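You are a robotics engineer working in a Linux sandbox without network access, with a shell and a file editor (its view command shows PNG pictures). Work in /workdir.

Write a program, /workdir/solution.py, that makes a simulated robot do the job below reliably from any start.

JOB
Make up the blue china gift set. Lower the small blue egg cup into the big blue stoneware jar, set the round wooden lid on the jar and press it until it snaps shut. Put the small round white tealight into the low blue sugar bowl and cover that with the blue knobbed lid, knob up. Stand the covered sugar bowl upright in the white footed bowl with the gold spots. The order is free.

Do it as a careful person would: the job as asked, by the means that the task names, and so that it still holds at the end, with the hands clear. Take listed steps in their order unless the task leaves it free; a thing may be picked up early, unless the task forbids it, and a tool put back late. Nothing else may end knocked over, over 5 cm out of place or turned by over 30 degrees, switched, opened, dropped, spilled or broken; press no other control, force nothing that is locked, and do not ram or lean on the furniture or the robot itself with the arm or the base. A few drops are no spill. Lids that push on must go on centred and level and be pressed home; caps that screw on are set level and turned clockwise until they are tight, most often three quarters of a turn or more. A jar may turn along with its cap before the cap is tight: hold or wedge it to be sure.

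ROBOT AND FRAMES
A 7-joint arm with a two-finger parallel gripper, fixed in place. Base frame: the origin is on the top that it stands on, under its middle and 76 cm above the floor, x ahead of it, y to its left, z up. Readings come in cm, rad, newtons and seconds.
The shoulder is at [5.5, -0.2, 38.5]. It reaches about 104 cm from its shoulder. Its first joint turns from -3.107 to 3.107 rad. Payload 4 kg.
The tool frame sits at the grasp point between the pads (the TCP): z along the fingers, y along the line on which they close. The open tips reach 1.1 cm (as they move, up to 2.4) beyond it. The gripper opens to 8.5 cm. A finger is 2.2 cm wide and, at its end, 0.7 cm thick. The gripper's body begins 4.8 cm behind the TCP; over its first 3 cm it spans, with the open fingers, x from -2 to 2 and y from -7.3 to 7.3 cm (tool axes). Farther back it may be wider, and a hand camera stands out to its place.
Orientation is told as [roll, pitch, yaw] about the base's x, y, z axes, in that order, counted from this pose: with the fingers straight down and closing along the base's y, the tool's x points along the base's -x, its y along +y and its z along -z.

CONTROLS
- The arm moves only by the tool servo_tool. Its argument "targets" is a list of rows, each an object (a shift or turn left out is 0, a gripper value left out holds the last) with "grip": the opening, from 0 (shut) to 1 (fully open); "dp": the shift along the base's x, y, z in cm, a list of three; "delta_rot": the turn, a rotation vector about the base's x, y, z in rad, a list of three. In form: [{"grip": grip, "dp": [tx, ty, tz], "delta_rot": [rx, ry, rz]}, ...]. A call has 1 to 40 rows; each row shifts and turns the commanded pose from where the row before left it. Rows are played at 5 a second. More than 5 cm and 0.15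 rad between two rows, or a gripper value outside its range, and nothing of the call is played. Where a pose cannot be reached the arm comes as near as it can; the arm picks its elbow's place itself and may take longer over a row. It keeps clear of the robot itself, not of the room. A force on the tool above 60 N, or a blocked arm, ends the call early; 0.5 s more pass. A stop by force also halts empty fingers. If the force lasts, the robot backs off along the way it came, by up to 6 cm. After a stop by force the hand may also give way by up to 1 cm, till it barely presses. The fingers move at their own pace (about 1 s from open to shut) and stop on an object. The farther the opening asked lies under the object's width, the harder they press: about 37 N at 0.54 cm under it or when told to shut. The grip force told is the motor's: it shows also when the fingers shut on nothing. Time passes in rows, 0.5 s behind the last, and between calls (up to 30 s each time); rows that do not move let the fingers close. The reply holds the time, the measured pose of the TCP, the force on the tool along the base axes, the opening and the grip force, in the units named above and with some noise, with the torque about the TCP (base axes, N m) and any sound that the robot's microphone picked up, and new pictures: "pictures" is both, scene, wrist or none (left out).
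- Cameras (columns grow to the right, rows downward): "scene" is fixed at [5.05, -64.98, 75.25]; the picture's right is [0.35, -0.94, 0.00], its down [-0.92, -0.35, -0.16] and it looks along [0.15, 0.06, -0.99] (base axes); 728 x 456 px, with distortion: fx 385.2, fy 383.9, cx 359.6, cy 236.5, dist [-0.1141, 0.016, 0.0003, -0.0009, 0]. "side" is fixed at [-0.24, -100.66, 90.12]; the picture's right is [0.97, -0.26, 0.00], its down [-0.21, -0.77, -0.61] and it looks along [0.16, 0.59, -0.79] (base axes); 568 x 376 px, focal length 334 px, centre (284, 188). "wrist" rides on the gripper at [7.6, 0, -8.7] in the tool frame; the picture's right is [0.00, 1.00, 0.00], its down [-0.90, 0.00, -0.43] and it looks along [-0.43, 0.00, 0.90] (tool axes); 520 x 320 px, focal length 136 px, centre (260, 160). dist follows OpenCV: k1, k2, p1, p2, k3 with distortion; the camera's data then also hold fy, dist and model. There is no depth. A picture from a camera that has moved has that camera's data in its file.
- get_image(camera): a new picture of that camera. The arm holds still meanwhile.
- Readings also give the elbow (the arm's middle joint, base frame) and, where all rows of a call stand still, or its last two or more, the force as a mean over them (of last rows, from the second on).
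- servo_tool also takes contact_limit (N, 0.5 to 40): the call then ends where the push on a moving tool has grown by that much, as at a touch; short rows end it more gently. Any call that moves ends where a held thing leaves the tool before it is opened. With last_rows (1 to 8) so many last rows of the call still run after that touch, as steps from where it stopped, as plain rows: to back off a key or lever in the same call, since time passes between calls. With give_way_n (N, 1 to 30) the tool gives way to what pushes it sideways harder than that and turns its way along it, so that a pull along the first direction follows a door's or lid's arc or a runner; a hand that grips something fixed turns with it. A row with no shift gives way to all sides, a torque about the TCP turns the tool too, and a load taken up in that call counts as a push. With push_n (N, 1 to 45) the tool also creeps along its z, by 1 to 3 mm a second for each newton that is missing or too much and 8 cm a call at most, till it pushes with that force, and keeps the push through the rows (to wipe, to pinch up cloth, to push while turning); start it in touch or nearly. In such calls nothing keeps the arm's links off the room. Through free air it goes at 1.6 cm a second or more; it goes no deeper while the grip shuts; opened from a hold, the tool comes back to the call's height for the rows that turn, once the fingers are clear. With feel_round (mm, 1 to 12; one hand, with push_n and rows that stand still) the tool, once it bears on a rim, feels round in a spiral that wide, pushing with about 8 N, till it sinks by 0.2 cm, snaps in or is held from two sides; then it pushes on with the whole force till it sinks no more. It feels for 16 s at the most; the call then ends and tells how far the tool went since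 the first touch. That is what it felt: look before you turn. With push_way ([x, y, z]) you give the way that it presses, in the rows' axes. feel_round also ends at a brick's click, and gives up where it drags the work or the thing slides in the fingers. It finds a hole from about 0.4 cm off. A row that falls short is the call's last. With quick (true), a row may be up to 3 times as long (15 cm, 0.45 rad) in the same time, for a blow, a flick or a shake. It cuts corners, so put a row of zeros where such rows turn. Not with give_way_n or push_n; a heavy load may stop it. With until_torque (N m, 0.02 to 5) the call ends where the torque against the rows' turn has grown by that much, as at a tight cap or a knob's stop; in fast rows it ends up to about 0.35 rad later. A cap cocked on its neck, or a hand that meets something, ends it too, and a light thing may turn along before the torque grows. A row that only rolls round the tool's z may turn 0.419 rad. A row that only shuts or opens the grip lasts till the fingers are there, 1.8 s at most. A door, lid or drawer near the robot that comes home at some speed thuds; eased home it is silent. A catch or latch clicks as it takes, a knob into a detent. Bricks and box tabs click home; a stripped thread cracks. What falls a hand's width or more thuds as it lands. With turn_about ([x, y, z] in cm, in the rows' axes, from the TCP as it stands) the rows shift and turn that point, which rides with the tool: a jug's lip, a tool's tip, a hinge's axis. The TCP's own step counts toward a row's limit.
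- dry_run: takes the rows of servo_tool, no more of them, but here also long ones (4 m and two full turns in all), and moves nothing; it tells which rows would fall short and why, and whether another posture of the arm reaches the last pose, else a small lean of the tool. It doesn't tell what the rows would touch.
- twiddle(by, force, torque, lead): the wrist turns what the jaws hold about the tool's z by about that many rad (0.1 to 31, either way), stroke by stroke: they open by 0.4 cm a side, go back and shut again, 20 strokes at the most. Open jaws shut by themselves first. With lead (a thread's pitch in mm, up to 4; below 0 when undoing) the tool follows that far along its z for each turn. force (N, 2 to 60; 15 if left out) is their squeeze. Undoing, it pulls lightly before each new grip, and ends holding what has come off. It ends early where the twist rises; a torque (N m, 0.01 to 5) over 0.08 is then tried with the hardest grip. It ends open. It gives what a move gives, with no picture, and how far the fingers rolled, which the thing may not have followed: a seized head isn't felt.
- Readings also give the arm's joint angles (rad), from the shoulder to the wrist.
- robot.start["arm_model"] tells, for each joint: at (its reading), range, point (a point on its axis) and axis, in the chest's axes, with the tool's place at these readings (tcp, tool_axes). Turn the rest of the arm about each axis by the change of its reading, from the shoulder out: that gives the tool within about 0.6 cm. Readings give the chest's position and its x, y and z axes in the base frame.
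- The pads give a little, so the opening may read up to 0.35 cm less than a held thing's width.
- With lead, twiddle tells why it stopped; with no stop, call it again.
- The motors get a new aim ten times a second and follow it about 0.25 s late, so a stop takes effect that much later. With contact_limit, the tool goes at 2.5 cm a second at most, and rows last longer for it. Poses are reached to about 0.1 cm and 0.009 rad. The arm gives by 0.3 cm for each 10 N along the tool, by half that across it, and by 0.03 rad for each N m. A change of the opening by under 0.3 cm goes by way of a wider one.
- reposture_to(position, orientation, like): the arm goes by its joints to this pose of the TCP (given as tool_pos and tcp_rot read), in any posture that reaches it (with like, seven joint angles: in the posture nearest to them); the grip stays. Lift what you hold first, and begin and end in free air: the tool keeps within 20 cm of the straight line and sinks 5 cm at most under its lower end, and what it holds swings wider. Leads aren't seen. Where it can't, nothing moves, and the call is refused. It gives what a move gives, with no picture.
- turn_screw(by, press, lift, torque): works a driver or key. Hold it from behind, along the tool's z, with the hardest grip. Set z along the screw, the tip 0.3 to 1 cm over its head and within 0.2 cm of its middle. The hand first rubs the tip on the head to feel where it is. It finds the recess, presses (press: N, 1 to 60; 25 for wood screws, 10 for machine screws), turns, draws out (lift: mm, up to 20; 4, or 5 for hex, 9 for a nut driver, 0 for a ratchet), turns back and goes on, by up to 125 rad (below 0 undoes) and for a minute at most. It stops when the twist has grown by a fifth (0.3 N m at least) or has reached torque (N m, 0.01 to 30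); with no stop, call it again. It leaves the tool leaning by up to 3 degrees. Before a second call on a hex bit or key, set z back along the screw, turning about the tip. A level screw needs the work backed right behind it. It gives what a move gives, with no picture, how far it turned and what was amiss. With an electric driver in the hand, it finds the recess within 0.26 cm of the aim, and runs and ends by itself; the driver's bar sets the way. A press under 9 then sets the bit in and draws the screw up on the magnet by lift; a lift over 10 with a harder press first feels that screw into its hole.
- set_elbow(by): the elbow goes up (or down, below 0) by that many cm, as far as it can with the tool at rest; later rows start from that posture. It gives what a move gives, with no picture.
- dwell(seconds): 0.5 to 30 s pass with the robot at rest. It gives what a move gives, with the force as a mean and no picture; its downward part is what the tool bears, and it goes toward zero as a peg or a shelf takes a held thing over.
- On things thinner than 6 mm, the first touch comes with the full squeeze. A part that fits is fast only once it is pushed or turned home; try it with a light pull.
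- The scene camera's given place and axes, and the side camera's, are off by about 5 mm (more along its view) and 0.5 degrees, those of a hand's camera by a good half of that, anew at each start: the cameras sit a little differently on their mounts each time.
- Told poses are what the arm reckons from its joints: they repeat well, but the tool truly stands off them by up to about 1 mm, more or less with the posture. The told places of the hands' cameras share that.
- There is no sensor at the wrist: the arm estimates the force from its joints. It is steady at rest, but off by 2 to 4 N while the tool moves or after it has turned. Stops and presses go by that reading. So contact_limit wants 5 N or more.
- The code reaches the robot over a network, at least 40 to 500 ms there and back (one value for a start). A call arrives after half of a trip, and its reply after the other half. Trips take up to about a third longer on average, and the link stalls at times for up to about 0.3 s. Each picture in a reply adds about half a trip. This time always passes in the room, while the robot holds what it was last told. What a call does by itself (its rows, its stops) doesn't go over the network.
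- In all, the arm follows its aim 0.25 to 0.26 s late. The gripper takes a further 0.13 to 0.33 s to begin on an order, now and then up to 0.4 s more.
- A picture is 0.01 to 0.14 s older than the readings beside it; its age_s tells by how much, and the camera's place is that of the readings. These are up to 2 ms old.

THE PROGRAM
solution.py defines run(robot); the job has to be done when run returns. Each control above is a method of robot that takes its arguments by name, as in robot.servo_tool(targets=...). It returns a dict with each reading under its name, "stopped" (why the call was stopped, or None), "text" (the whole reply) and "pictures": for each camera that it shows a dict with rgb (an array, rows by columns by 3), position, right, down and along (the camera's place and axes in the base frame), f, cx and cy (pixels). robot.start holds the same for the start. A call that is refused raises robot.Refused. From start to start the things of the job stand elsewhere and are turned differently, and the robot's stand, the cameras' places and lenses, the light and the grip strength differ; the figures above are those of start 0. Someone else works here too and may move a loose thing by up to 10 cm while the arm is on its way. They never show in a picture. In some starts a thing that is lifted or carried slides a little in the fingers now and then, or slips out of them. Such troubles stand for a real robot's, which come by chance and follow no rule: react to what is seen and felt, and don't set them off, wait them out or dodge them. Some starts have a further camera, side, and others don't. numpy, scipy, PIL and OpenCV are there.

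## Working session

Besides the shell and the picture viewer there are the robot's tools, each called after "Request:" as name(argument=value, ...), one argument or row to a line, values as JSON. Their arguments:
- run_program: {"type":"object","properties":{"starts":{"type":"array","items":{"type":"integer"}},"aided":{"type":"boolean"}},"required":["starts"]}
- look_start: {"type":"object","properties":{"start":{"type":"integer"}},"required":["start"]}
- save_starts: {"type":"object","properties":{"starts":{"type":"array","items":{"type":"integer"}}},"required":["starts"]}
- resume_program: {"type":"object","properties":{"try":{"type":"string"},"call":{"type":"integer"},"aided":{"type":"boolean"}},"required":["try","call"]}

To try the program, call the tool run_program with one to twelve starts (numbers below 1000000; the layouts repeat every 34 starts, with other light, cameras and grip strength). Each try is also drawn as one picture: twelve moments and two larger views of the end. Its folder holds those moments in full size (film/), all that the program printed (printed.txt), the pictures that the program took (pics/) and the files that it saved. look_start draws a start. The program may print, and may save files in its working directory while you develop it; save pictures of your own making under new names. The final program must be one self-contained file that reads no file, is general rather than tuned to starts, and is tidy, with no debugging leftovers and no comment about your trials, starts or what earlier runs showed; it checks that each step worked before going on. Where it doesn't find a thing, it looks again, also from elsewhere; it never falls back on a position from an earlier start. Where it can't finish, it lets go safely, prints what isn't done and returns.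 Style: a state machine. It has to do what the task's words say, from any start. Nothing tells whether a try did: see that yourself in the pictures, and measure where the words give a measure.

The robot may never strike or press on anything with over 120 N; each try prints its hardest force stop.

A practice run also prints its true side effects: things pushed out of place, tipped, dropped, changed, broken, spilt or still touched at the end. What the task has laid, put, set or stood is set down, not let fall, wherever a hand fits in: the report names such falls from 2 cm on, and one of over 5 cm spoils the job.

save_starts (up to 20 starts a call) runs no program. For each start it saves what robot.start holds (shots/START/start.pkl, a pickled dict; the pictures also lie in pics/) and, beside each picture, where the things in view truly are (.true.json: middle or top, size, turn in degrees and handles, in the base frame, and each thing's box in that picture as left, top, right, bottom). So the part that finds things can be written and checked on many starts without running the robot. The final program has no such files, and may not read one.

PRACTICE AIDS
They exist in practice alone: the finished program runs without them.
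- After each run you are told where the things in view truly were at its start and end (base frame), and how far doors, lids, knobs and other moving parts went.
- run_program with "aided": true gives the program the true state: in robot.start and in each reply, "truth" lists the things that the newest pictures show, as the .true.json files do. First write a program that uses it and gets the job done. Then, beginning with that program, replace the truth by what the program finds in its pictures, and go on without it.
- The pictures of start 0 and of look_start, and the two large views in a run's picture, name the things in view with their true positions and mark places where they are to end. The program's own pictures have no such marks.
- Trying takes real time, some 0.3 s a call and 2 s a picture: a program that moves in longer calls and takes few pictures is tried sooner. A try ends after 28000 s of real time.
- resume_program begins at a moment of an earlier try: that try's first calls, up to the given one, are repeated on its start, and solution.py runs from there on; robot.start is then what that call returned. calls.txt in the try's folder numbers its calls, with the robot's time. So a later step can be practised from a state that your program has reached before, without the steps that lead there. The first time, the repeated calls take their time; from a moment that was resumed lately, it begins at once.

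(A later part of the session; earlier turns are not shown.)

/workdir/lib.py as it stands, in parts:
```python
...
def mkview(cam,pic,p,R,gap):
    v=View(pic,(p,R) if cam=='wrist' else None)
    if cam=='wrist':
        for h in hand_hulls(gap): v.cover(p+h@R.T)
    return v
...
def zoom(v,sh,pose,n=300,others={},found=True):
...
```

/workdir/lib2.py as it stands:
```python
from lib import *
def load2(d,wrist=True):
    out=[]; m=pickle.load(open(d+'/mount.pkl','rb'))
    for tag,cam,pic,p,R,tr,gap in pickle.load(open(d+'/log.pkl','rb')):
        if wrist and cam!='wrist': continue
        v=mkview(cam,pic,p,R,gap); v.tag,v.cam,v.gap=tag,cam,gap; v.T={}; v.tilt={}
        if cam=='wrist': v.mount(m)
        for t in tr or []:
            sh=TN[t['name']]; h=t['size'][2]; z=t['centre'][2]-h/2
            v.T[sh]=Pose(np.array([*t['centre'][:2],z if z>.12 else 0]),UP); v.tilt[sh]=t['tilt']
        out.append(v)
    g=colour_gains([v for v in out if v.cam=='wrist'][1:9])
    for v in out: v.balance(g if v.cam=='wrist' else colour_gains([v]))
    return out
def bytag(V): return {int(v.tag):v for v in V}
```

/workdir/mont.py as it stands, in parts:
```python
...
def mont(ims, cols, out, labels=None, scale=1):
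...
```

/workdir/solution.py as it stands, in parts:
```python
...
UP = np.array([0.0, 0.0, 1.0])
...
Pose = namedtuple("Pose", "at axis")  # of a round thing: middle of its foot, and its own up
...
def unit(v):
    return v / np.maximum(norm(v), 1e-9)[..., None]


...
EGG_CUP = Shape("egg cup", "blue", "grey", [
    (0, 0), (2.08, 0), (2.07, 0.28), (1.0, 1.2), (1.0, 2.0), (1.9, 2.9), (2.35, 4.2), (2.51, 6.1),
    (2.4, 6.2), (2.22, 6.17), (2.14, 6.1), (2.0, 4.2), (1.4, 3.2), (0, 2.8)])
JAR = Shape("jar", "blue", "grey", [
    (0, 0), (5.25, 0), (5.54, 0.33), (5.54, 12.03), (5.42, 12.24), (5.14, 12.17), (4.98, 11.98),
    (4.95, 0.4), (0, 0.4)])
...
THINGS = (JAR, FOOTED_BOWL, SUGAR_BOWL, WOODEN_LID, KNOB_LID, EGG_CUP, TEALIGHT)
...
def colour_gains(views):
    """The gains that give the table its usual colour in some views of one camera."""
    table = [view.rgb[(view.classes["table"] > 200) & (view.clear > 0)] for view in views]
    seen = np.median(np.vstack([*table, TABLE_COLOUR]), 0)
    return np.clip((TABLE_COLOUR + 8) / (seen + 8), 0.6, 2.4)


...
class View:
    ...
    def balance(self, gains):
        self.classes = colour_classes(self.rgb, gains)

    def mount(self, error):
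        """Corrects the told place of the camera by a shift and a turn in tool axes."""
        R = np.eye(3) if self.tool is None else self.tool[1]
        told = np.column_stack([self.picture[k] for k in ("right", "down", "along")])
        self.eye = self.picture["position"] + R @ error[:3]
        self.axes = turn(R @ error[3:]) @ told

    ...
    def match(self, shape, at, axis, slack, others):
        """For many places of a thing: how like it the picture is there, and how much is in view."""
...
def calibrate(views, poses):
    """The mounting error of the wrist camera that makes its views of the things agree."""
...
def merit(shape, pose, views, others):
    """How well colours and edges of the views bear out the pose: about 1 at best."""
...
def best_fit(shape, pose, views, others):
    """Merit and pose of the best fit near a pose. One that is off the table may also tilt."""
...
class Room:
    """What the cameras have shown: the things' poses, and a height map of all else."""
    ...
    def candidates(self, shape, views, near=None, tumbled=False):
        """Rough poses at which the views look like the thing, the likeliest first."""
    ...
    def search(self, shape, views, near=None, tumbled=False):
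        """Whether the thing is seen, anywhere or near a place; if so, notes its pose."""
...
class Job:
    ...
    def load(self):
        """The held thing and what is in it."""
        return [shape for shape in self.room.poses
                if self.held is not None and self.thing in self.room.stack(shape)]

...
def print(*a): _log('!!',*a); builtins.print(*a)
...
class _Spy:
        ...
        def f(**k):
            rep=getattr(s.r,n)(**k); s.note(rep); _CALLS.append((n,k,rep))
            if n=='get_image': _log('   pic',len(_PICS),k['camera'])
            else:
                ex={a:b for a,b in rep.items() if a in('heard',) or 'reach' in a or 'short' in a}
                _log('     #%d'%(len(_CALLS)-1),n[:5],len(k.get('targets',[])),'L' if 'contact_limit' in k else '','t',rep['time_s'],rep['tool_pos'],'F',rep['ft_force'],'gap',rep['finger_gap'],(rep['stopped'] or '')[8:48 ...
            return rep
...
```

```bash
cd /workdir && cp bak/solution_025.py solution.py; grep -A12 "CHECK egg" runs/026_start60/log.txt | grep "confirm\|search" | cut -c1-150; cat > lib3.py <<'EOF'
# views from the pics/ folder of a clean run
from lib2 import *
import json
from PIL import Image
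CA=np.column_stack([[0,1,0],unit(np.array([-.9,0,-.43])),unit(np.array([-.43,0,.9]))])
def pview(d,n,gap=1.3):
    j=json.load(open('%s/pics/%03d_wrist.json'%(d,n))); pic={k:np.array(v) if isinstance(v,list) else v for k,v in j.items()}
    pic['rgb']=np.array(Image.open('%s/pics/%03d_wrist.png'%(d,n)).convert('RGB'))
    R=np.column_stack([pic[k] for k in('right','down','along')])@CA.T
    v=mkview('wrist',pic,pic['position']-R@[7.6,0,-8.7],R,gap); v.tag=str(n); return v
def prep(d):
    ns=sorted(int(f.split('/')[-1][:3]) for f in glob.glob(d+'/pics/*_wrist.png'))
    V=[pview(d,n,0) for n in [n for n in ns if n>0][:8]]; g=colour_gains(V)
    for v in V: v.balance(g)
    room=Room(); rough={s:p for s in THINGS if s.outside!='white' for sc,p in room.candidates(s,V)[:1] if sc>.3}
    m=calibrate(V,rough)
    for v in V: v.mount(m)
    for s in THINGS: room.search(s,V)
    def get(n,gap=1.3):
        v=pview(d,n,gap); v.balance(g); v.mount(m); return v
    return room,get
EOF
cat > t20.py <<'EOF'
from lib3 import *
np.set_printoptions(precision=2,suppress=True)
room,get=prep('runs/025_start60'); room.handled={EGG_CUP}
views=[get(n) for n in (187,189,191)]; o={JAR:room.poses[JAR]}
ims=[];labs=[]
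t=Pose(np.array([45.7,3.1,.4]),UP); m,p=best_fit(EGG_CUP,t,views,o); print(m,p)
for q in (t,p):
  for v in views:
    l,s=v.match(EGG_CUP,q.at[None],q.axis,.35,o)
    ims.append(zoom(v,EGG_CUP,q,330,o)); labs.append('%s l%.2f s%.2f m%.2f'%(v.tag,l[0],s[0],merit(EGG_CUP,q,[v],o)))
mont(ims,3,'v/a.png',labs)
EOF
python t20.py
```

```text
   confirm True merit 0.82 view 1.00 jar [47.62  4.08  6.12] tilt 0.0 | err [-0.08  0.08  0.02] true tilt 0
   confirm True merit 0.63 view 1.00 egg cup [46.17  2.9   3.66] tilt 0.9 | err [-0.03  0.1   0.16] true tilt 0
0.08346153663057616 Pose(at=array([44.59,  3.24,  0.36]), axis=array([0.22, 0.01, 0.98]))
```

View /workdir/v/a.png

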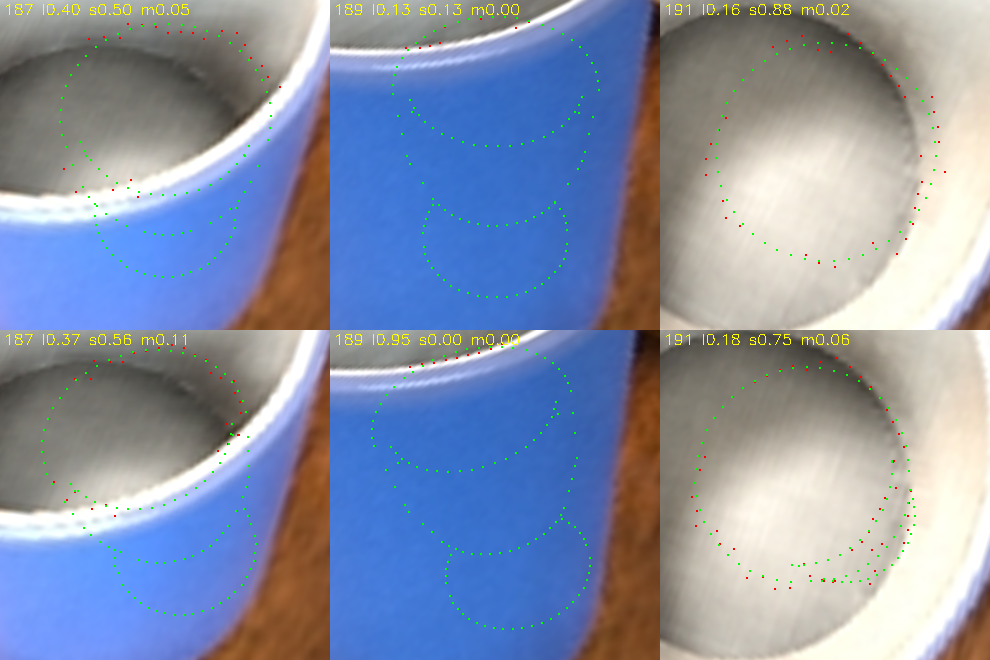

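```bash
cd /workdir && cat runs/025_start60/printed.txt && ls runs/025_start60/pics | grep png | tr '\n' ' ' && wc -l runs/025_start60/calls.txt && tail -80 runs/025_start60/calls.txt | cut -c1-170
```

```text
carry: the sugar bowl is not in the fingers
carry: the knobbed lid is not in the fingers
carry: the knobbed lid is not in the fingers
carry: the egg cup is not in the fingers
check: the egg cup is not to be seen
find: the egg cup is not to be seen
Not done: the egg cup is not in the jar; the wooden lid is not pressed shut on the jar.
000_scene.png 000_side.png 000_wrist.png 006_wrist.png 008_wrist.png 011_wrist.png 013_wrist.png 016_wrist.png 018_wrist.png 021_wrist.png 023_wrist.png 024_scene.png 025_side.png 027_wrist.png 028_scene.png 029_side.png 036_wrist.png 046_wrist.png 048_wrist.png 051_wrist.png 053_wrist.png 054_scene.png 055_side.png 067_wrist.png 069_wrist.png 071_wrist.png 074_wrist.png 076_wrist.png 078_wrist.png 081_wrist.png 082_scene.png 083_side.png 089_wrist.png 096_wrist.png 098_wrist.png 101_wrist.png 103_wrist.png 104_scene.png 105_side.png 115_wrist.png 118_wrist.png 120_wrist.png 122_wrist.png 124_wrist.png 126_wrist.png 129_wrist.png 130_scene.png 131_side.png 141_wrist.png 143_wrist.png 146_wrist.png 148_wrist.png 150_wrist.png 152_wrist.png 154_wrist.png 155_scene.png 156_side.png 161_wrist.png 168_wrist.png 170_wrist.png 172_wrist.png 175_wrist.png 176_scene.png 177_side.png 187_wrist.png 189_wrist.png 191_wrist.png 194_wrist.png 196_wrist.png 198_wrist.png 201_wrist.png 203_wrist.png 205_wrist.png 208_wrist.png 210_wrist.png 212_wrist.png 215_wrist.png 217_wrist.png 219_wrist.png 221_wrist.png 223_wrist.png 225_wrist.png 226_scene.png 227_side.png 229_wrist.png 231_wrist.png 233_wrist.png 236_wrist.png 238_wrist.png 240_wrist.png 243_wrist.png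 245_wrist.png 247_wrist.png 249_wrist.png 251_wrist.png 253_wrist.png 254_scene.png 255_side.png 257_wrist.png 259_wrist.png 261_wrist.png 264_wrist.png 266_wrist.png 268_wrist.png 270_wrist.png 271_scene.png 272_side.png 281_wrist.png 283_wrist.png 285_wrist.png 288_wrist.png 289_scene.png 290_side.png 295_wrist.png 302_wrist.png 304_wrist.png 306_wrist.png 309_wrist.png 311_wrist.png 313_wrist.png 315_wrist.png 317_wrist.png 319_wrist.png 322_wrist.png 324_wrist.png 326_wrist.png 328_wrist.png 330_wrist.png 332_wrist.png 335_wrist.png 337_wrist.png 339_wrist.png 341_wrist.png 343_wrist.png 345_wrist.png 346_scene.png 347_side.png 349_wrist.png 351_wrist.png 353_wrist.png 355_wrist.png 357_wrist.png 359_wrist.png 362_wrist.png 364_wrist.png 366_wrist.png 368_wrist.png 370_wrist.png 372_wrist.png 373_scene.png 374_side.png 376_wrist.png 378_wrist.png 380_wrist.png 382_wrist.png 384_wrist.png 386_wrist.png 391_wrist.png 393_wrist.png 395_wrist.png 397_wrist.png 399_wrist.png 401_wrist.png 403_wrist.png 405_wrist.png 407_wrist.png 408_scene.png 409_side.png 411_wrist.png 413_wrist.png 415_wrist.png 417_wrist.png 419_wrist.png 421_wrist.png 423_wrist.png 426_wrist.png 428_wrist.png 430_wrist.png 432_wrist.png 434_wrist.png 435_scene.png 436_side.png 438_wrist.png 440_wrist.png 442_wrist.png 444_wrist.png 446_wrist.png 448_wrist.png 413 runs/025_start60/calls.txt
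334 850.2 s get_image
335 850.6 s get_image
336 851.0 s get_image
337 860.8 s servo_tool
338 861.0 s get_image
339 862.6 s servo_tool
340 862.8 s get_image
341 864.7 s servo_tool
342 865.0 s get_image
343 872.8 s servo_tool
344 873.1 s get_image
345 874.8 s servo_tool
346 875.0 s get_image
347 877.1 s servo_tool
348 877.4 s get_image
349 896.8 s servo_tool
350 898.6 s reposture_to
351 900.3 s servo_tool
352 900.6 s get_image
353 902.3 s servo_tool
354 902.5 s get_image
355 904.4 s servo_tool
356 904.7 s get_image
357 908.8 s servo_tool
358 909.1 s get_image
359 912.4 s servo_tool
360 912.7 s get_image
361 915.4 s servo_tool
362 915.7 s get_image
363 919.8 s servo_tool
364 920.1 s get_image
365 924.2 s servo_tool
366 924.5 s get_image
367 927.9 s servo_tool
368 928.2 s get_image
369 928.6 s get_image
370 929.0 s get_image
371 939.5 s servo_tool
372 939.8 s get_image
373 941.4 s servo_tool
374 941.7 s get_image
375 943.8 s servo_tool
376 944.0 s get_image
377 959.6 s servo_tool
378 959.8 s get_image
379 961.5 s servo_tool
380 961.8 s get_image
381 963.7 s servo_tool
382 963.9 s get_image
383 975.1 s servo_tool
384 975.4 s get_image
385 978.8 s servo_tool
386 979.1 s get_image
387 982.5 s servo_tool
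388 982.7 s get_image
389 987.1 s servo_tool
390 987.3 s get_image
391 991.5 s servo_tool
392 991.7 s get_image
393 995.0 s servo_tool
394 995.3 s get_image
395 995.7 s get_image
396 996.1 s get_image
397 1006.1 s servo_tool
398 1006.3 s get_image
399 1007.9 s servo_tool
400 1008.1 s get_image
401 1010.8 s servo_tool
402 1011.0 s get_image
403 1018.5 s servo_tool
404 1018.7 s get_image
405 1020.3 s servo_tool
406 1020.6 s get_image
407 1022.6 s servo_tool
408 1022.9 s get_image
409 1030.0 s servo_tool
410 1031.9 s reposture_to
411 1032.9 s servo_tool
412 1034.6 s reposture_to
413 1036.8 s servo_tool
```

```bash
cd /workdir && cat src/g_job.py
```

```text
# ---------------------------------------------------------------- the job

SPINS = np.array([turn(UP * angle) for angle in np.radians(np.arange(0, 360, 10))])
TWISTS = np.linspace(-2.4, 2.4, 13)
LEANS = np.radians([0, 5, -5, 9, -9, 14, -14, 20, -20, 28, -28, 36, -36, 45, 54])
RIGHTING_LEANS = np.radians(np.arange(-170, 181, 10))
MOST_LEAN = math.radians(56)
LOWERED = {TEALIGHT: 3.7, EGG_CUP: 7.3}  # how far the fingertips go down into the holder
LID_BEYOND_TIPS = 3.6                    # the middle of the wooden lid when it is pinched
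SPREAD = 4.2                             # the opening with which the fingertips bear on that lid
TRIES = 7                                # for each thing
STEPS = {TEALIGHT: "the tealight is not in the sugar bowl",
         SUGAR_BOWL: "the sugar bowl does not stand upright in the footed bowl",
         KNOB_LID: "the knobbed lid does not sit on the sugar bowl",
         EGG_CUP: "the egg cup is not in the jar",
         WOODEN_LID: "the wooden lid is not pressed shut on the jar"}

Pinch = namedtuple("Pinch", "spot ahead hand joints")  # how the wooden lid is taken at the edge


class State(Enum):
    SURVEY = auto()    # find the things, the clutter and the table's edge
    CHOOSE = auto()    # take up the first step that is not done
    FIND = auto()      # look again for a thing that is not where it was
    GRASP = auto()     # pick the thing up,
    CARRY = auto()     # bring it over its holder
    SET_DOWN = auto()  # and lower it into its place
    STAND = auto()     # stand the held thing on a free spot of the table
    SLIDE = auto()     # the wooden lid is too wide to grasp: slide it over the table's edge,
    PINCH = auto()     # take it there from the side,
    LAY = auto()       # lay it on the jar,
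    CENTRE = auto()    # push it to the middle
    PRESS = auto()     # and press it home
    CHECK = auto()     # look whether the step worked
    RECOVER = auto()   # after a mishap: free the hand and see where the thing is
    FINISH = auto()    # let go safely and get the hand clear
    END = auto()


def leaning(angle):
    """Axes of a downward tool that leans about the line on which its fingers close."""
    return turn([0, -angle, 0]) @ frame(-UP, toward(0.0))


def side_pose(tip, ahead, hand, pitch, gap):
    """The pose of a tool that points ahead, pitch degrees down, with its lower fingertip at tip."""
    R = turn(np.cross(UP, ahead) * math.radians(pitch))
    return (tip - tip_reach(gap) * R @ ahead + gap / 2 * R @ UP,
            frame(R @ ahead, hand * np.cross(UP, ahead)))


class Job:
    def __init__(self, robot):
        self.robot, self.arm, self.room = robot, Arm(robot), Room()
        self.fixed_cameras = [name for name in robot.start["pictures"] if name != "wrist"]
        self.front = bearing(self.arm.p - self.arm.shoulder)  # the hand starts over the work
        self.mount = np.zeros(6)  # error of the wrist camera's told place
        self.gains = NEUTRAL      # its colour balance
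        self.thing = None         # what the present step is about
        self.held = None          # its pose in tool axes while it is in the hand
        self.grip = None
        self.approach = None
        self.way_back = []        # poses that lay the pinched lid on the table again
        self.slipped = set()      # things that fell from the fingers and were not set down since
        self.pressed_home = False
        self.tries = Counter()
        self.visits = Counter()

    def run(self):
        state = State.SURVEY
        while state is not State.END:
            self.visits[state] += 1
            try:
                if self.visits[state] > 6:
                    raise Mishap("the step makes no headway")
                state = getattr(self, state.name.lower())()
            except Exception as trouble:  # a Mishap, a refused call or anything unforeseen
                print(f"{state.name.lower()}: {trouble}")
                if state is State.FINISH:
                    state = State.END
                else:
                    state = State.RECOVER if self.visits[State.RECOVER] < 4 else State.FINISH
        undone = [text for thing, text in STEPS.items() if not self.done(thing)]
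        undone += [f"the {thing.name} fell into its place and could not be set down anew"
                   for thing in self.slipped if self.done(thing)]
        print("Not done: " + "; ".join(undone) + "." if undone else "The gift set is made up.")

    def done(self, thing):
        room = self.room
        if thing is WOODEN_LID:
            return self.pressed_home
        if not room.at_seat(thing) or room.seat(thing).axis[2] < 0.8:
            return False
        if thing in self.slipped and thing not in LOWERED and self.tries[thing] < TRIES:
            return False
        aside, above, tilt = room.misfit(thing)
        if thing is SUGAR_BOWL:
            lenient = self.tries[thing] > 2 or self.tries[KNOB_LID] > 0
            return tilt < math.radians(9 if lenient else 5) or room.at_seat(KNOB_LID)
        if thing is KNOB_LID:
            return aside < 0.45 and above < 0.28 and tilt < math.radians(5)
        return True

    # ------------------------------------------------------------ looking

    def view(self, camera, picture):
        if camera != "wrist":
            view = View(picture)
            view.balance(colour_gains([view]))
            return view
        arm = self.arm
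        view = View(picture, (arm.p, arm.R), self.gains)
        view.mount(self.mount)
        for hull in hand_hulls(arm.gap):
            view.cover(arm.p + hull @ arm.R.T)
        return view

    def look(self, camera="wrist"):
        self.keep_hold()
        return self.view(camera, self.robot.get_image(camera=camera)["pictures"][camera])

    def look_from_afar(self):
        return [self.look(camera) for camera in self.fixed_cameras]

    def vantage(self, eye, twists):
        """A downward pose with the camera near eye."""
        arm, options = self.arm, []
        for twist in twists:
            for lean in np.radians(np.arange(0, 50, 5)):
                R = arm.axes(eye, np.array([0, -lean, twist]))
                wanted = eye - R @ CAMERA
                p = arm.within_reach(wanted, R)
                p += unit((p - POST) * FLAT) * max(15 - norm((p - POST) * FLAT), 0)
                turning = abs(twist - arm.attitude(arm.p, arm.R)[2])
                options.append((norm(p - wanted) + 8 * lean + 0.6 * turning, p, R))
        return min(options, key=lambda option: option[0])[1:]

    def look_round(self, point):
        """Three close views of a place: from above it and from two sides."""
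        eye = point + 17 * UP
        p, R = self.vantage(eye, TWISTS)
        self.travel(p, R)
        views = [self.look()]
        twist = self.arm.attitude(p, R)[2]
        for side in (-8, 8):
            self.travel(*self.vantage(eye + R @ [3, side, 0] * FLAT, [twist]))
            views.append(self.look())
        return views

    def sweep(self, points, height):
        """Views from high over the points, with the hand turned to and fro."""
        views = []
        for point, twist in zip(points, cycle((1.9, 0, -1.9, 0))):
            out = (point - self.arm.shoulder) * FLAT
            p = self.arm.shoulder * FLAT + unit(out) * np.clip(norm(out), 35, 63) + height * UP
            self.travel(p, self.arm.axes(p, UP * twist), gap=0 if self.held is None else None)
            views.append(self.look())
        return views

    def wide_sweep(self, radius):
        """Views from an arc round the robot, on the side where the work is."""
        shoulder, room = self.arm.shoulder, self.room
        spread = 0.6 if room.edge is None else 1.8
        arc = shoulder + radius * toward(self.front + np.linspace(-spread, spread, 100))
        arc = arc[room.lookup(room.work, arc)]
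        return self.sweep(arc[len(arc) // 12::len(arc) // 6 + 1], 32)

    def locate(self, shape):
        """Looks for a thing where it was, from all round that place, and then all over."""
        room = self.room

        def seen_at(middle):
            views = self.look_round(middle + UP * shape.waist)
            room.follow_up(views, shape, self.thing)
            if not room.search(shape, views, middle, tumbled=shape in SEATS):
                return False
            found = shape.middle(room.poses[shape])
            if norm(found - middle) < 3:
                return True
            views += self.look_round(found + UP * shape.waist)
            return (room.search(shape, views, found, tumbled=shape in SEATS)
                    and norm(shape.middle(room.poses[shape]) - found) < 4)

        if shape in room.poses:
            last = shape.middle(room.poses[shape])
            if any(map(seen_at, [last, *(last + MOVED * compass(3))])):
                return
        for radius in (40, 62):
            views = self.wide_sweep(radius) + self.look_from_afar()
            hints = (room.candidates(shape, views)
                     + room.candidates(shape, views, tumbled=shape.outside == "blue"))
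            places = np.array([shape.middle(pose) for _, pose in hints])
            if any(seen_at(places[i]) for i in peaks(places, np.array([s for s, _ in hints]), 2)):
                return
        room.poses.pop(shape, None)
        self.tries[self.thing] += TRIES // 2
        raise Mishap(f"the {shape.name} is not to be seen")

    # ------------------------------------------------------------ moving

    def take_hold(self, pose):
        arm = self.arm
        self.held = Pose((pose.at - arm.p) @ arm.R, pose.axis @ arm.R)
        self.room.handled.add(self.thing)
        self.keep_hold()

    def keep_hold(self):
        """Notes where the held thing now is, and makes sure that the fingers still have it."""
        arm = self.arm
        if self.held is None:
            return
        at, axis = arm.p + arm.R @ self.held.at, arm.R @ self.held.axis
        self.room.put(self.thing, Pose(at, axis))
        if arm.gap > max(0.15, self.grip.width - 1.2) and not arm.lost_hold():
            return
        arm.grip(0)
        if arm.gap > 0.2:
            self.grip = self.grip._replace(width=arm.gap, loose=arm.gap + 1.5)
            raise Mishap(f"the {self.thing.name} has shifted in the fingers")
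        self.held, self.room.unsure = None, set()
        self.slipped.add(self.thing)
        self.room.put(self.thing, Pose(at * FLAT, UP))
        raise Mishap(f"the {self.thing.name} is not in the fingers")

    def measure_held(self, views):
        if self.thing not in LOWERED and self.room.confirm(self.thing, views):
            self.take_hold(self.room.poses[self.thing])

    def let_go(self, gap):
        self.keep_hold()
        self.held, self.room.unsure = None, set()
        self.slipped.discard(self.thing)
        self.arm.grip(gap)

    def load(self):
        """The held thing and what is in it."""
        return [shape for shape in self.room.poses
                if self.held is not None and self.thing in self.room.stack(shape)]

    def course(self, p, R, way, gap):
        """Downward poses along the way that end over p and pass above everything.

        An empty hand keeps its height; a held thing stays as low as it can."""
        arm, empty = self.arm, self.held is None
        margin = 2.5 if empty else 1.5
        body, pivot = np.vstack([hand_points(arm.gap), hand_points(gap)]), np.zeros(3)
        if not empty:
            pivot = self.thing.middle(self.held)
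            body = np.vstack([body, self.thing.surface(self.held), self.held.at])
        first, last = arm.attitude(arm.p, arm.R), arm.attitude(p, R)
        if abs(first[2]) > 2.5:
            first[2] = arm.joints[6] + wrap(first[2] - arm.joints[6])
        share = np.cumsum(ramp(norm(way - POST), 14, 17) + 0.01)
        share = (share - share[0]) / (share[-1] - share[0])
        heights = self.room.heights(margin, *self.load())
        path, needs = [], []
        for point, part, z in zip(way, share, np.linspace(arm.p[2], p[2], len(way))):
            place = point
            for _ in range(3):
                axes = arm.axes(place, first + part * (last - first))
                place = point - axes @ pivot * FLAT + z * UP
            place = arm.within_reach(place, axes)
            points = place * FLAT + body @ axes.T
            need = (self.room.lookup(heights, points) - points[:, 2]).max() + margin
            needs.append(max(need, z) if empty else need)
            path.append((place * FLAT, axes))
        needs[-1] = max(needs[-1], p[2])
        gone = np.append(0, np.cumsum(norm(np.diff(way, axis=0))))
        levels = (needs - 1.5 * np.maximum(np.abs(gone - gone[:, None]) - 1.5, 0)).max(1)
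        return [(arm.within_reach(place + z * UP, axes), axes)
                for (place, axes), z in zip(path, levels)]

    def fly(self, path, gap=None):
        arrived = self.arm.follow(path, 3.5 if self.held is None else 2, gap)
        self.keep_hold()
        p, R = path[-1]
        if not arrived:
            raise Mishap("the arm was stopped on its way")
        if norm(self.arm.p - p) > 1.5 or norm(rotvec(self.arm.R @ R.T)) > 0.1:
            raise Mishap("the arm did not get where it was sent")

    def travel(self, p, R, gap=None):
        """Goes to a downward pose, or to as near above it as is safe."""
        arm = self.arm
        if self.held is None:
            way = arm.arc(p)
        else:
            pivot, count = self.thing.middle(self.held), int(norm(p - arm.p)) + 10
            way = np.linspace(arm.p + arm.R @ pivot, p + R @ pivot, count) * FLAT
        self.fly(self.course(p, R, way, arm.gap if gap is None else gap), gap)

    def low_course(self, p, R):
        """A course for the held thing that goes round what is tall."""
        arm, pivot = self.arm, self.thing.middle(self.held)
        start, goal = arm.p + arm.R @ pivot, p + R @ pivot
        out = norm((self.room.ground - arm.shoulder) * FLAT)
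        most = max(70, *norm((np.array([start, goal]) - arm.shoulder) * FLAT) + 1)
        way = self.room.route(start, goal, max(self.thing.radius + 2, 5),
                              (out > NEAREST) & (out < most), *self.load())
        return self.course(p, R, way, arm.gap)

    def rate(self, p, R, gap, *without):
        """The cost of working at each of many poses, and the hand's roll there."""
        reached, roll = self.arm.posture(p, R)
        reached &= self.arm.posture(p + 3 * UP, R)[0] & self.arm.posture(p + 6 * UP, R)[0]
        points = p[:, None] + np.einsum("nij,kj->nki", R, hand_points(gap))
        lean = np.arccos(np.clip(-R[:, 2, 2], -1, 1))
        cost = (self.room.crowding(points, *without) + 2 * lean + 4 * lean ** 2
                + 10 * R[:, 2, 1] ** 2 + 0.03 * roll ** 2
                + 4 * ramp(norm(self.arm.wrist(p + 9 * UP, R)), FARTHEST - 2, FARTHEST + 1))
        return np.where(reached & (points[..., 2].min(1) > 0.1), cost, np.inf), roll

    def placings(self, held, grip):
< truncated lines 315-482 >
...ing) + 1.8 * UP, R)])
        return State.STAND if fallen else State.CARRY

    def hover(self, p, R):
        """From a pose that puts the thing down, back to where it hangs clear over its holder."""
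        holder = SEATS[self.thing][0]
        back = -R[:, 2] if self.thing in LOWERED else UP
        rise = holder.column(self.room.poses[holder])[2] + 2 - (p + R @ self.held.at)[2]
        return p + back * rise / back[2], back

    def carry(self):
        room, holder = self.room, SEATS[self.thing][0]
        aim = room.seat(self.thing).at
        p, R = self.best(*self.placings(self.held, self.grip))
        over, _ = self.hover(p, R)
        if norm((over - self.arm.p) * FLAT) < 7:
            self.travel(over, R)
        else:
            self.fly(self.low_course(over, R))
        views = [self.look()]
        self.measure_held(views)
        base = room.stack(holder)[0]
        if not (room.confirm(base, views) or room.search(base, views, aim)):
            self.locate(base)
        elif (holder is not base and room.in_view(holder, views) > 0.8
              and room.missing(holder, views)):
            self.locate(holder)
        if norm(room.seat(self.thing).at - aim) > 1:
            return State.CARRY
        if norm((over - self.arm.p) * FLAT) > 2:
            self.travel(over, R)
        return State.SET_DOWN

    def set_down(self):
        arm, thing = self.arm, self.thing
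        places, axes, _, _ = self.placings(self.held, self.grip)
        k = np.einsum("nij,ij->n", axes, arm.R).argmax()
        p, R = places[k], axes[k]
        over, back = self.hover(p, R)
        short = arm.creep(p + 1.2 * back, R, via=[over]) or 0
        self.keep_hold()
        if short > 0.8:
            raise Mishap(f"the {thing.name} met something on the way down")
        if thing is TEALIGHT:
            arm.creep(p, R, 0.2, slack=0.5)
            self.drop_tealight(back)
        elif thing is KNOB_LID:  # let go with its plug in the mouth: a push would tip the bowl
            arm.creep(p + 0.3 * back, R, 0.2, slack=0.3, limit=5)
            self.let_go(self.grip.loose)
        else:
            if arm.creep(p - 0.9 * back, R, 0.15, slack=1.2, limit=5) is None:
                self.keep_hold()
                raise Mishap(f"nothing bore the {thing.name} where it should")
            self.let_go(self.grip.loose)
        arm.move(over, R, step=0.7)
        return State.CHECK

    def drop_tealight(self, back):
        """The bowl's neck leaves the fingers little play: tries higher up if they can't let go."""
        arm = self.arm
        self.let_go(self.grip.loose)
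        for rise in (2.0, 0.8):
            arm.grip(self.grip.width - 1)
            if arm.gap < self.grip.width - 0.6:
                break
            arm.move(arm.p + rise * back, step=0.5)
            arm.grip(self.grip.loose)
        self.room.put(TEALIGHT, self.room.seat(TEALIGHT))

    def stand(self):
        self.put_aside()
        self.locate(self.thing)
        return State.GRASP

    def put_aside(self):
        arm, room, thing = self.arm, self.room, self.thing
        spot = room.free_spot(thing.middle(room.poses[thing]), thing.bound + 3, *self.load())
        p, R = self.best(*self.standings(self.held, self.grip, spot))
        self.travel(p + 5 * UP, R)
        arm.creep(p - UP, R, 0.3, slack=1.5)
        self.let_go(self.grip.loose)
        arm.move(arm.p + 5 * UP, step=0.7)

    def plan_pinch(self):
        """Where on the table's edge, and from which side, the arm can best take the wooden lid."""
        arm, room = self.arm, self.room
        lid = room.poses[WOODEN_LID].at * FLAT
        point, out = room.edge
        hand = math.copysign(1, (lid - arm.shoulder) @ np.cross(out, UP))
        along = hand * np.cross(out, UP)
        heights = room.heights(WOODEN_LID.radius + 0.5, WOODEN_LID)
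        least, plan = np.inf, None
        shifts, slants = sorted(range(-32, 33, 4), key=abs), np.radians([20, 10, 30, 38])
        for shift, slant in product(shifts, slants):
            inset = min(2.3, 2.9 * math.cos(slant) - 1.1 * math.sin(slant))
            spot = lid + shift * along + ((point - lid) @ out - inset) * out
            ahead = along * math.sin(slant) - out * math.cos(slant)
            poses = [side_pose(spot - 8 * ahead - UP, ahead, hand, 20, 5),
                     side_pose(spot - 3 * ahead + 2 * UP, ahead, hand, 15, 5)]
            points = np.array([p + hand_points(5) @ R.T for p, R in poses])
            blocked = (room.lookup(heights, np.linspace(lid, spot, 20)) > 1).mean()
            cost = (0.1 * abs(shift) + abs(slant - 0.35) + room.crowding(points, WOODEN_LID).sum()
                    + 2 * norm(spot - lid) * blocked)
            if cost >= least:
                continue
            heading = bearing(arm.wrist(*poses[0]))
            joints = np.array([heading, 1.2, 0, 1.2, 1.2 * hand, 1.5, -1.4 * hand])
            for pose in poses:
                joints, margin = arm.chain.solve(*pose, joints)
                cost += 20 * max(0.08 - margin, 0) if margin >= 0 else np.inf
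            if cost < least:
                least, plan = cost, Pinch(spot, ahead, hand, joints)
        if plan is None:
            raise Mishap("no place on the table's edge suits the wooden lid")
        return plan

    def look_at_lid(self):
        room = self.room
        at = room.poses[WOODEN_LID].at
        self.travel(*self.vantage(at + 20 * UP + 3 * room.edge[1], TWISTS), gap=SPREAD)
        views = [self.look()]
        room.follow_up(views)
        if not room.confirm(WOODEN_LID, views):
            self.locate(WOODEN_LID)
        room.fit_edge(at, views, 20)

    def touch_lid(self, tips, line):
        """Puts the fingertips on the wooden lid, one to each side of a line through tips."""
        p, R = self.upright_hand(tips, line, SPREAD, WOODEN_LID, *self.room.stack(WOODEN_LID))
        self.travel(p + 3 * UP, R, gap=SPREAD)
        if self.room.missing(WOODEN_LID, [self.look()]):
            raise Mishap("the wooden lid is not where it was")
        short = self.arm.creep(p - 0.8 * UP, R, 0.2, slack=1.1, limit=5)
        if short is None or short > 1.5:
            raise Mishap("the fingertips did not come down on the wooden lid")

    def slide(self):
        arm, room = self.arm, self.room
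        self.look_at_lid()
        lid = room.poses[WOODEN_LID]
        if lid.axis[2] < 0.8:
            raise Mishap("the wooden lid does not lie the right way up")
        self.approach = self.plan_pinch()
        way = (self.approach.spot - lid.at) * FLAT
        if norm(way) < 0.45:
            return State.PINCH
        self.touch_lid(WOODEN_LID.top(lid) - room.edge[1], way)
        arm.move(arm.p - 0.2 * UP)
        arm.move(arm.p + way + 0.3 * unit(way), step=0.7)
        arm.move(arm.p + 3 * UP, step=0.7)
        room.put(WOODEN_LID, Pose(self.approach.spot * FLAT, UP))
        return State.SLIDE

    def pinch(self):
        arm, room = self.arm, self.room
        _, ahead, hand, joints = self.approach
        lid = room.poses[WOODEN_LID].at
        point, out = room.edge
        room_left = (point - lid) @ out + 1.1 * norm(np.cross(ahead, out)) + 0.3
        depth = min(1.8, (5.1 - room_left / -(ahead @ out)) / 0.94)

        def under(raised, pitch, gap=5.0):
            """The lower finger under the lid, whose near side it has raised by so many degrees."""
            tilt, down = math.radians(raised), math.radians(pitch)
            tip = (lid + ahead * (5.1 - 10.2 * math.cos(tilt) + depth * math.cos(down))
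                   + UP * (10.2 * math.sin(tilt) - depth * math.sin(down)))
            return side_pose(tip, ahead, hand, pitch, gap)

        outside, R = side_pose(lid - 8 * ahead - UP, ahead, hand, 20, 5)
        arm.move(arm.within_reach(arm.p * FLAT + 26 * UP, arm.R), step=3.5, gap=5)
        arm.reposture(outside + 23 * UP, R, arm.chain.solve(outside + 23 * UP, R, joints)[0])
        arm.move(outside + 7 * UP, R, step=3)
        if room.missing(WOODEN_LID, [self.look()]):
            raise Mishap("the wooden lid is no longer at the table's edge")
        for pose in (outside, R), under(-2, 20):
            if (arm.creep(*pose, limit=8) or 0) > 0.4:
                raise Mishap("the fingers met something on the way under the wooden lid")
        lifting = [under(0, 20), under(8, 18), under(15, 15)]
        arm.follow(lifting, 0.5)
        arm.move(*under(15, 15, 2.7), step=0.3, gap=0)
        arm.grip(0)
        self.way_back = lifting[::-1] + [under(-2, 20), (outside, R)]
        self.grip = Grip(0, 0, depth, 2.7, 5, 3.7)
        axis = arm.R[:, 1] * np.sign(arm.R[2, 1])
        middle = arm.p + (tip_reach(2.7) + LID_BEYOND_TIPS) * arm.R[:, 2]
        self.take_hold(Pose(middle - WOODEN_LID.waist * axis, axis))
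        arm.move(*side_pose(lid - 2 * ahead + 8 * UP, ahead, hand, 13, 2.7), step=1)
        self.keep_hold()
        return State.LAY

    def plan_lay(self):
        """The direction from which the pinched lid is brought over the jar."""
        arm, hand = self.arm, self.approach.hand
        rim = JAR.top(self.room.poses[JAR])
        options = []
        for swing in np.radians(np.arange(-30, 61, 10)):
            ahead = turn(UP * hand * swing) @ self.approach.ahead
            poses = [side_pose(rim - 15 * ahead + 2 * UP, ahead, hand, 0, 2.7),
                     side_pose(rim - 9 * ahead, ahead, hand, 0, 3.7),
                     side_pose(rim - 6 * ahead, ahead, hand, 0, 3.7)]
            points = np.array([p + hand_points(3.7) @ R.T for p, R in poses])
            cost = 0.3 * abs(swing) + self.room.crowding(points, WOODEN_LID, JAR).sum()
            joints = arm.joints
            for pose in poses:
                joints, margin = arm.chain.solve(*pose, joints)
                cost += 10 * max(0.15 - margin, 0) if margin >= 0 else np.inf
            options.append((cost, ahead))
        cost, ahead = min(options, key=lambda option: option[0])
        if not np.isfinite(cost):
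            raise Mishap("the jar is out of reach from the side")
        return ahead

    def lay(self):
        arm, room = self.arm, self.room
        ahead, aim = self.plan_lay(), room.poses[JAR].at

        def before_jar(distance, height):
            tip = JAR.top(room.poses[JAR]) - distance * ahead + height * UP
            return side_pose(tip, ahead, self.approach.hand, 0, 2.7)

        p, R = before_jar(15, 2)
        self.fly([(arm.p * FLAT + (p[2] + 1) * UP, arm.R), (p, R)])
        views = [self.look()]
        if room.missing(JAR, views) and not room.search(JAR, views, aim):
            raise Mishap("the jar is not where it was")
        if norm(room.poses[JAR].at - aim) > 1:
            return State.LAY
        self.fly([before_jar(6, 1.5)])
        views = [self.look()]
        if (room.missing(JAR, views) and room.search(JAR, views, aim)
                and norm(room.poses[JAR].at - aim) > 1):
            return State.LAY
        short = arm.creep(*before_jar(6, -0.7), 0.2, slack=1.0, limit=5)
        self.keep_hold()
        if short is None or short > 1.6:
            raise Mishap("the jar's rim did not bear the wooden lid")
        self.let_go(self.grip.loose)
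        arm.move(arm.p - 3.5 * ahead, step=0.7)
        self.point_down()
        return State.CENTRE

    def centre(self):
        arm, room = self.arm, self.room
        views = self.look_round(room.seat(WOODEN_LID).at + 4 * UP)
        jar = room.poses[JAR].at
        if not (room.confirm(WOODEN_LID, views) or room.search(WOODEN_LID, views, jar)):
            raise Mishap("the wooden lid is not on the jar")
        if not room.at_seat(WOODEN_LID):
            return State.SLIDE
        lid = room.poses[WOODEN_LID]
        way = (jar - WOODEN_LID.middle(lid)) * FLAT
        if between(lid.axis, UP) > math.radians(8.5):  # its low side has dipped under the rim
            way = unit(lid.axis * FLAT) * max(norm(way), 0.5)
        if norm(way) < 0.35:
            return State.PRESS
        # Borne down on its trailing side, the lid stays level till it is over the mouth.
        self.touch_lid(WOODEN_LID.top(lid) - 2.5 * align(UP, lid.axis) @ unit(way), way)
        arm.follow([(arm.p + 1.2 * way + 0.4 * unit(way), arm.R)], 0.15, push_n=8)
        arm.move(arm.p + 3 * UP, step=0.7)
        room.put(WOODEN_LID, Pose(room.seat(WOODEN_LID).at + 0.45 * UP, UP))
        return State.CENTRE

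    def press(self):
        arm, lid = self.arm, self.room.poses[WOODEN_LID]
        line = lid.axis * FLAT + 0.02 * arm.R[:, 0]
        self.touch_lid(WOODEN_LID.top(lid) - 10 * align(UP, lid.axis) @ (lid.axis * FLAT), line)
        idle = arm.force[2]
        for _ in range(8):
            arm.move(arm.p - 0.35 * UP + (not arm.snapped) * 1.5 * lid.axis * FLAT, step=0.2)
            if arm.force[2] - idle > (15 if arm.snapped else 30):
                break
        arm.move(arm.p + 4 * UP, step=0.7)
        return State.CHECK

    def check(self):
        """Looks over the holder and all that should be in it or on it."""
        room, thing = self.room, self.thing
        holder = SEATS[thing][0]
        views = self.look_round(holder.top(room.poses[holder]) + UP)
        room.follow_up(views, thing)
        shapes = [thing] if thing in COVERS.values() else [holder, thing]
        if thing is SUGAR_BOWL and room.at_seat(TEALIGHT):
            shapes.append(TEALIGHT)
        for shape in shapes:
            if not (room.confirm(shape, views) or room.search(shape, views, room.poses[shape].at)):
                self.locate(shape)
        if thing is WOODEN_LID:
            _, above, tilt = room.misfit(thing)
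            self.pressed_home = (room.at_seat(thing) and above < 0.4 and tilt < math.radians(3.5)
                                 and (self.arm.snapped or self.tries[thing] > 2))
        return State.CHOOSE

    def free_hand(self):
        """Sets down what is held, and gets the hand up and clear."""
        arm = self.arm
        if self.held is not None and self.visits[State.RECOVER] > 2:
            arm.creep(arm.p * FLAT)
            self.let_go(self.grip.loose)
        elif self.held is not None and self.thing is WOODEN_LID:
            (p, R), height = self.way_back[0], (arm.p[2] + 2) * UP
            self.fly([(arm.p * FLAT + height, arm.R), (p * FLAT + height, R), (p, R)])
            arm.creep(p - 1.2 * UP, R)
            self.let_go(self.grip.wide)
            arm.follow(self.way_back[1:], 0.5)
        elif self.held is not None:
            self.put_aside()
        self.point_down()

    def recover(self):
        self.free_hand()
        if self.thing is None:
            return State.SURVEY if self.visits[State.SURVEY] < 4 else State.FINISH
        if self.visits[State.RECOVER] == 1 and self.thing in self.room.poses:
            self.locate(self.thing)
        return State.CHOOSE

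    def finish(self):
        self.free_hand()
        self.arm.grip(FULL_GAP)
        return State.END


def run(robot):
    Job(robot).run()
```

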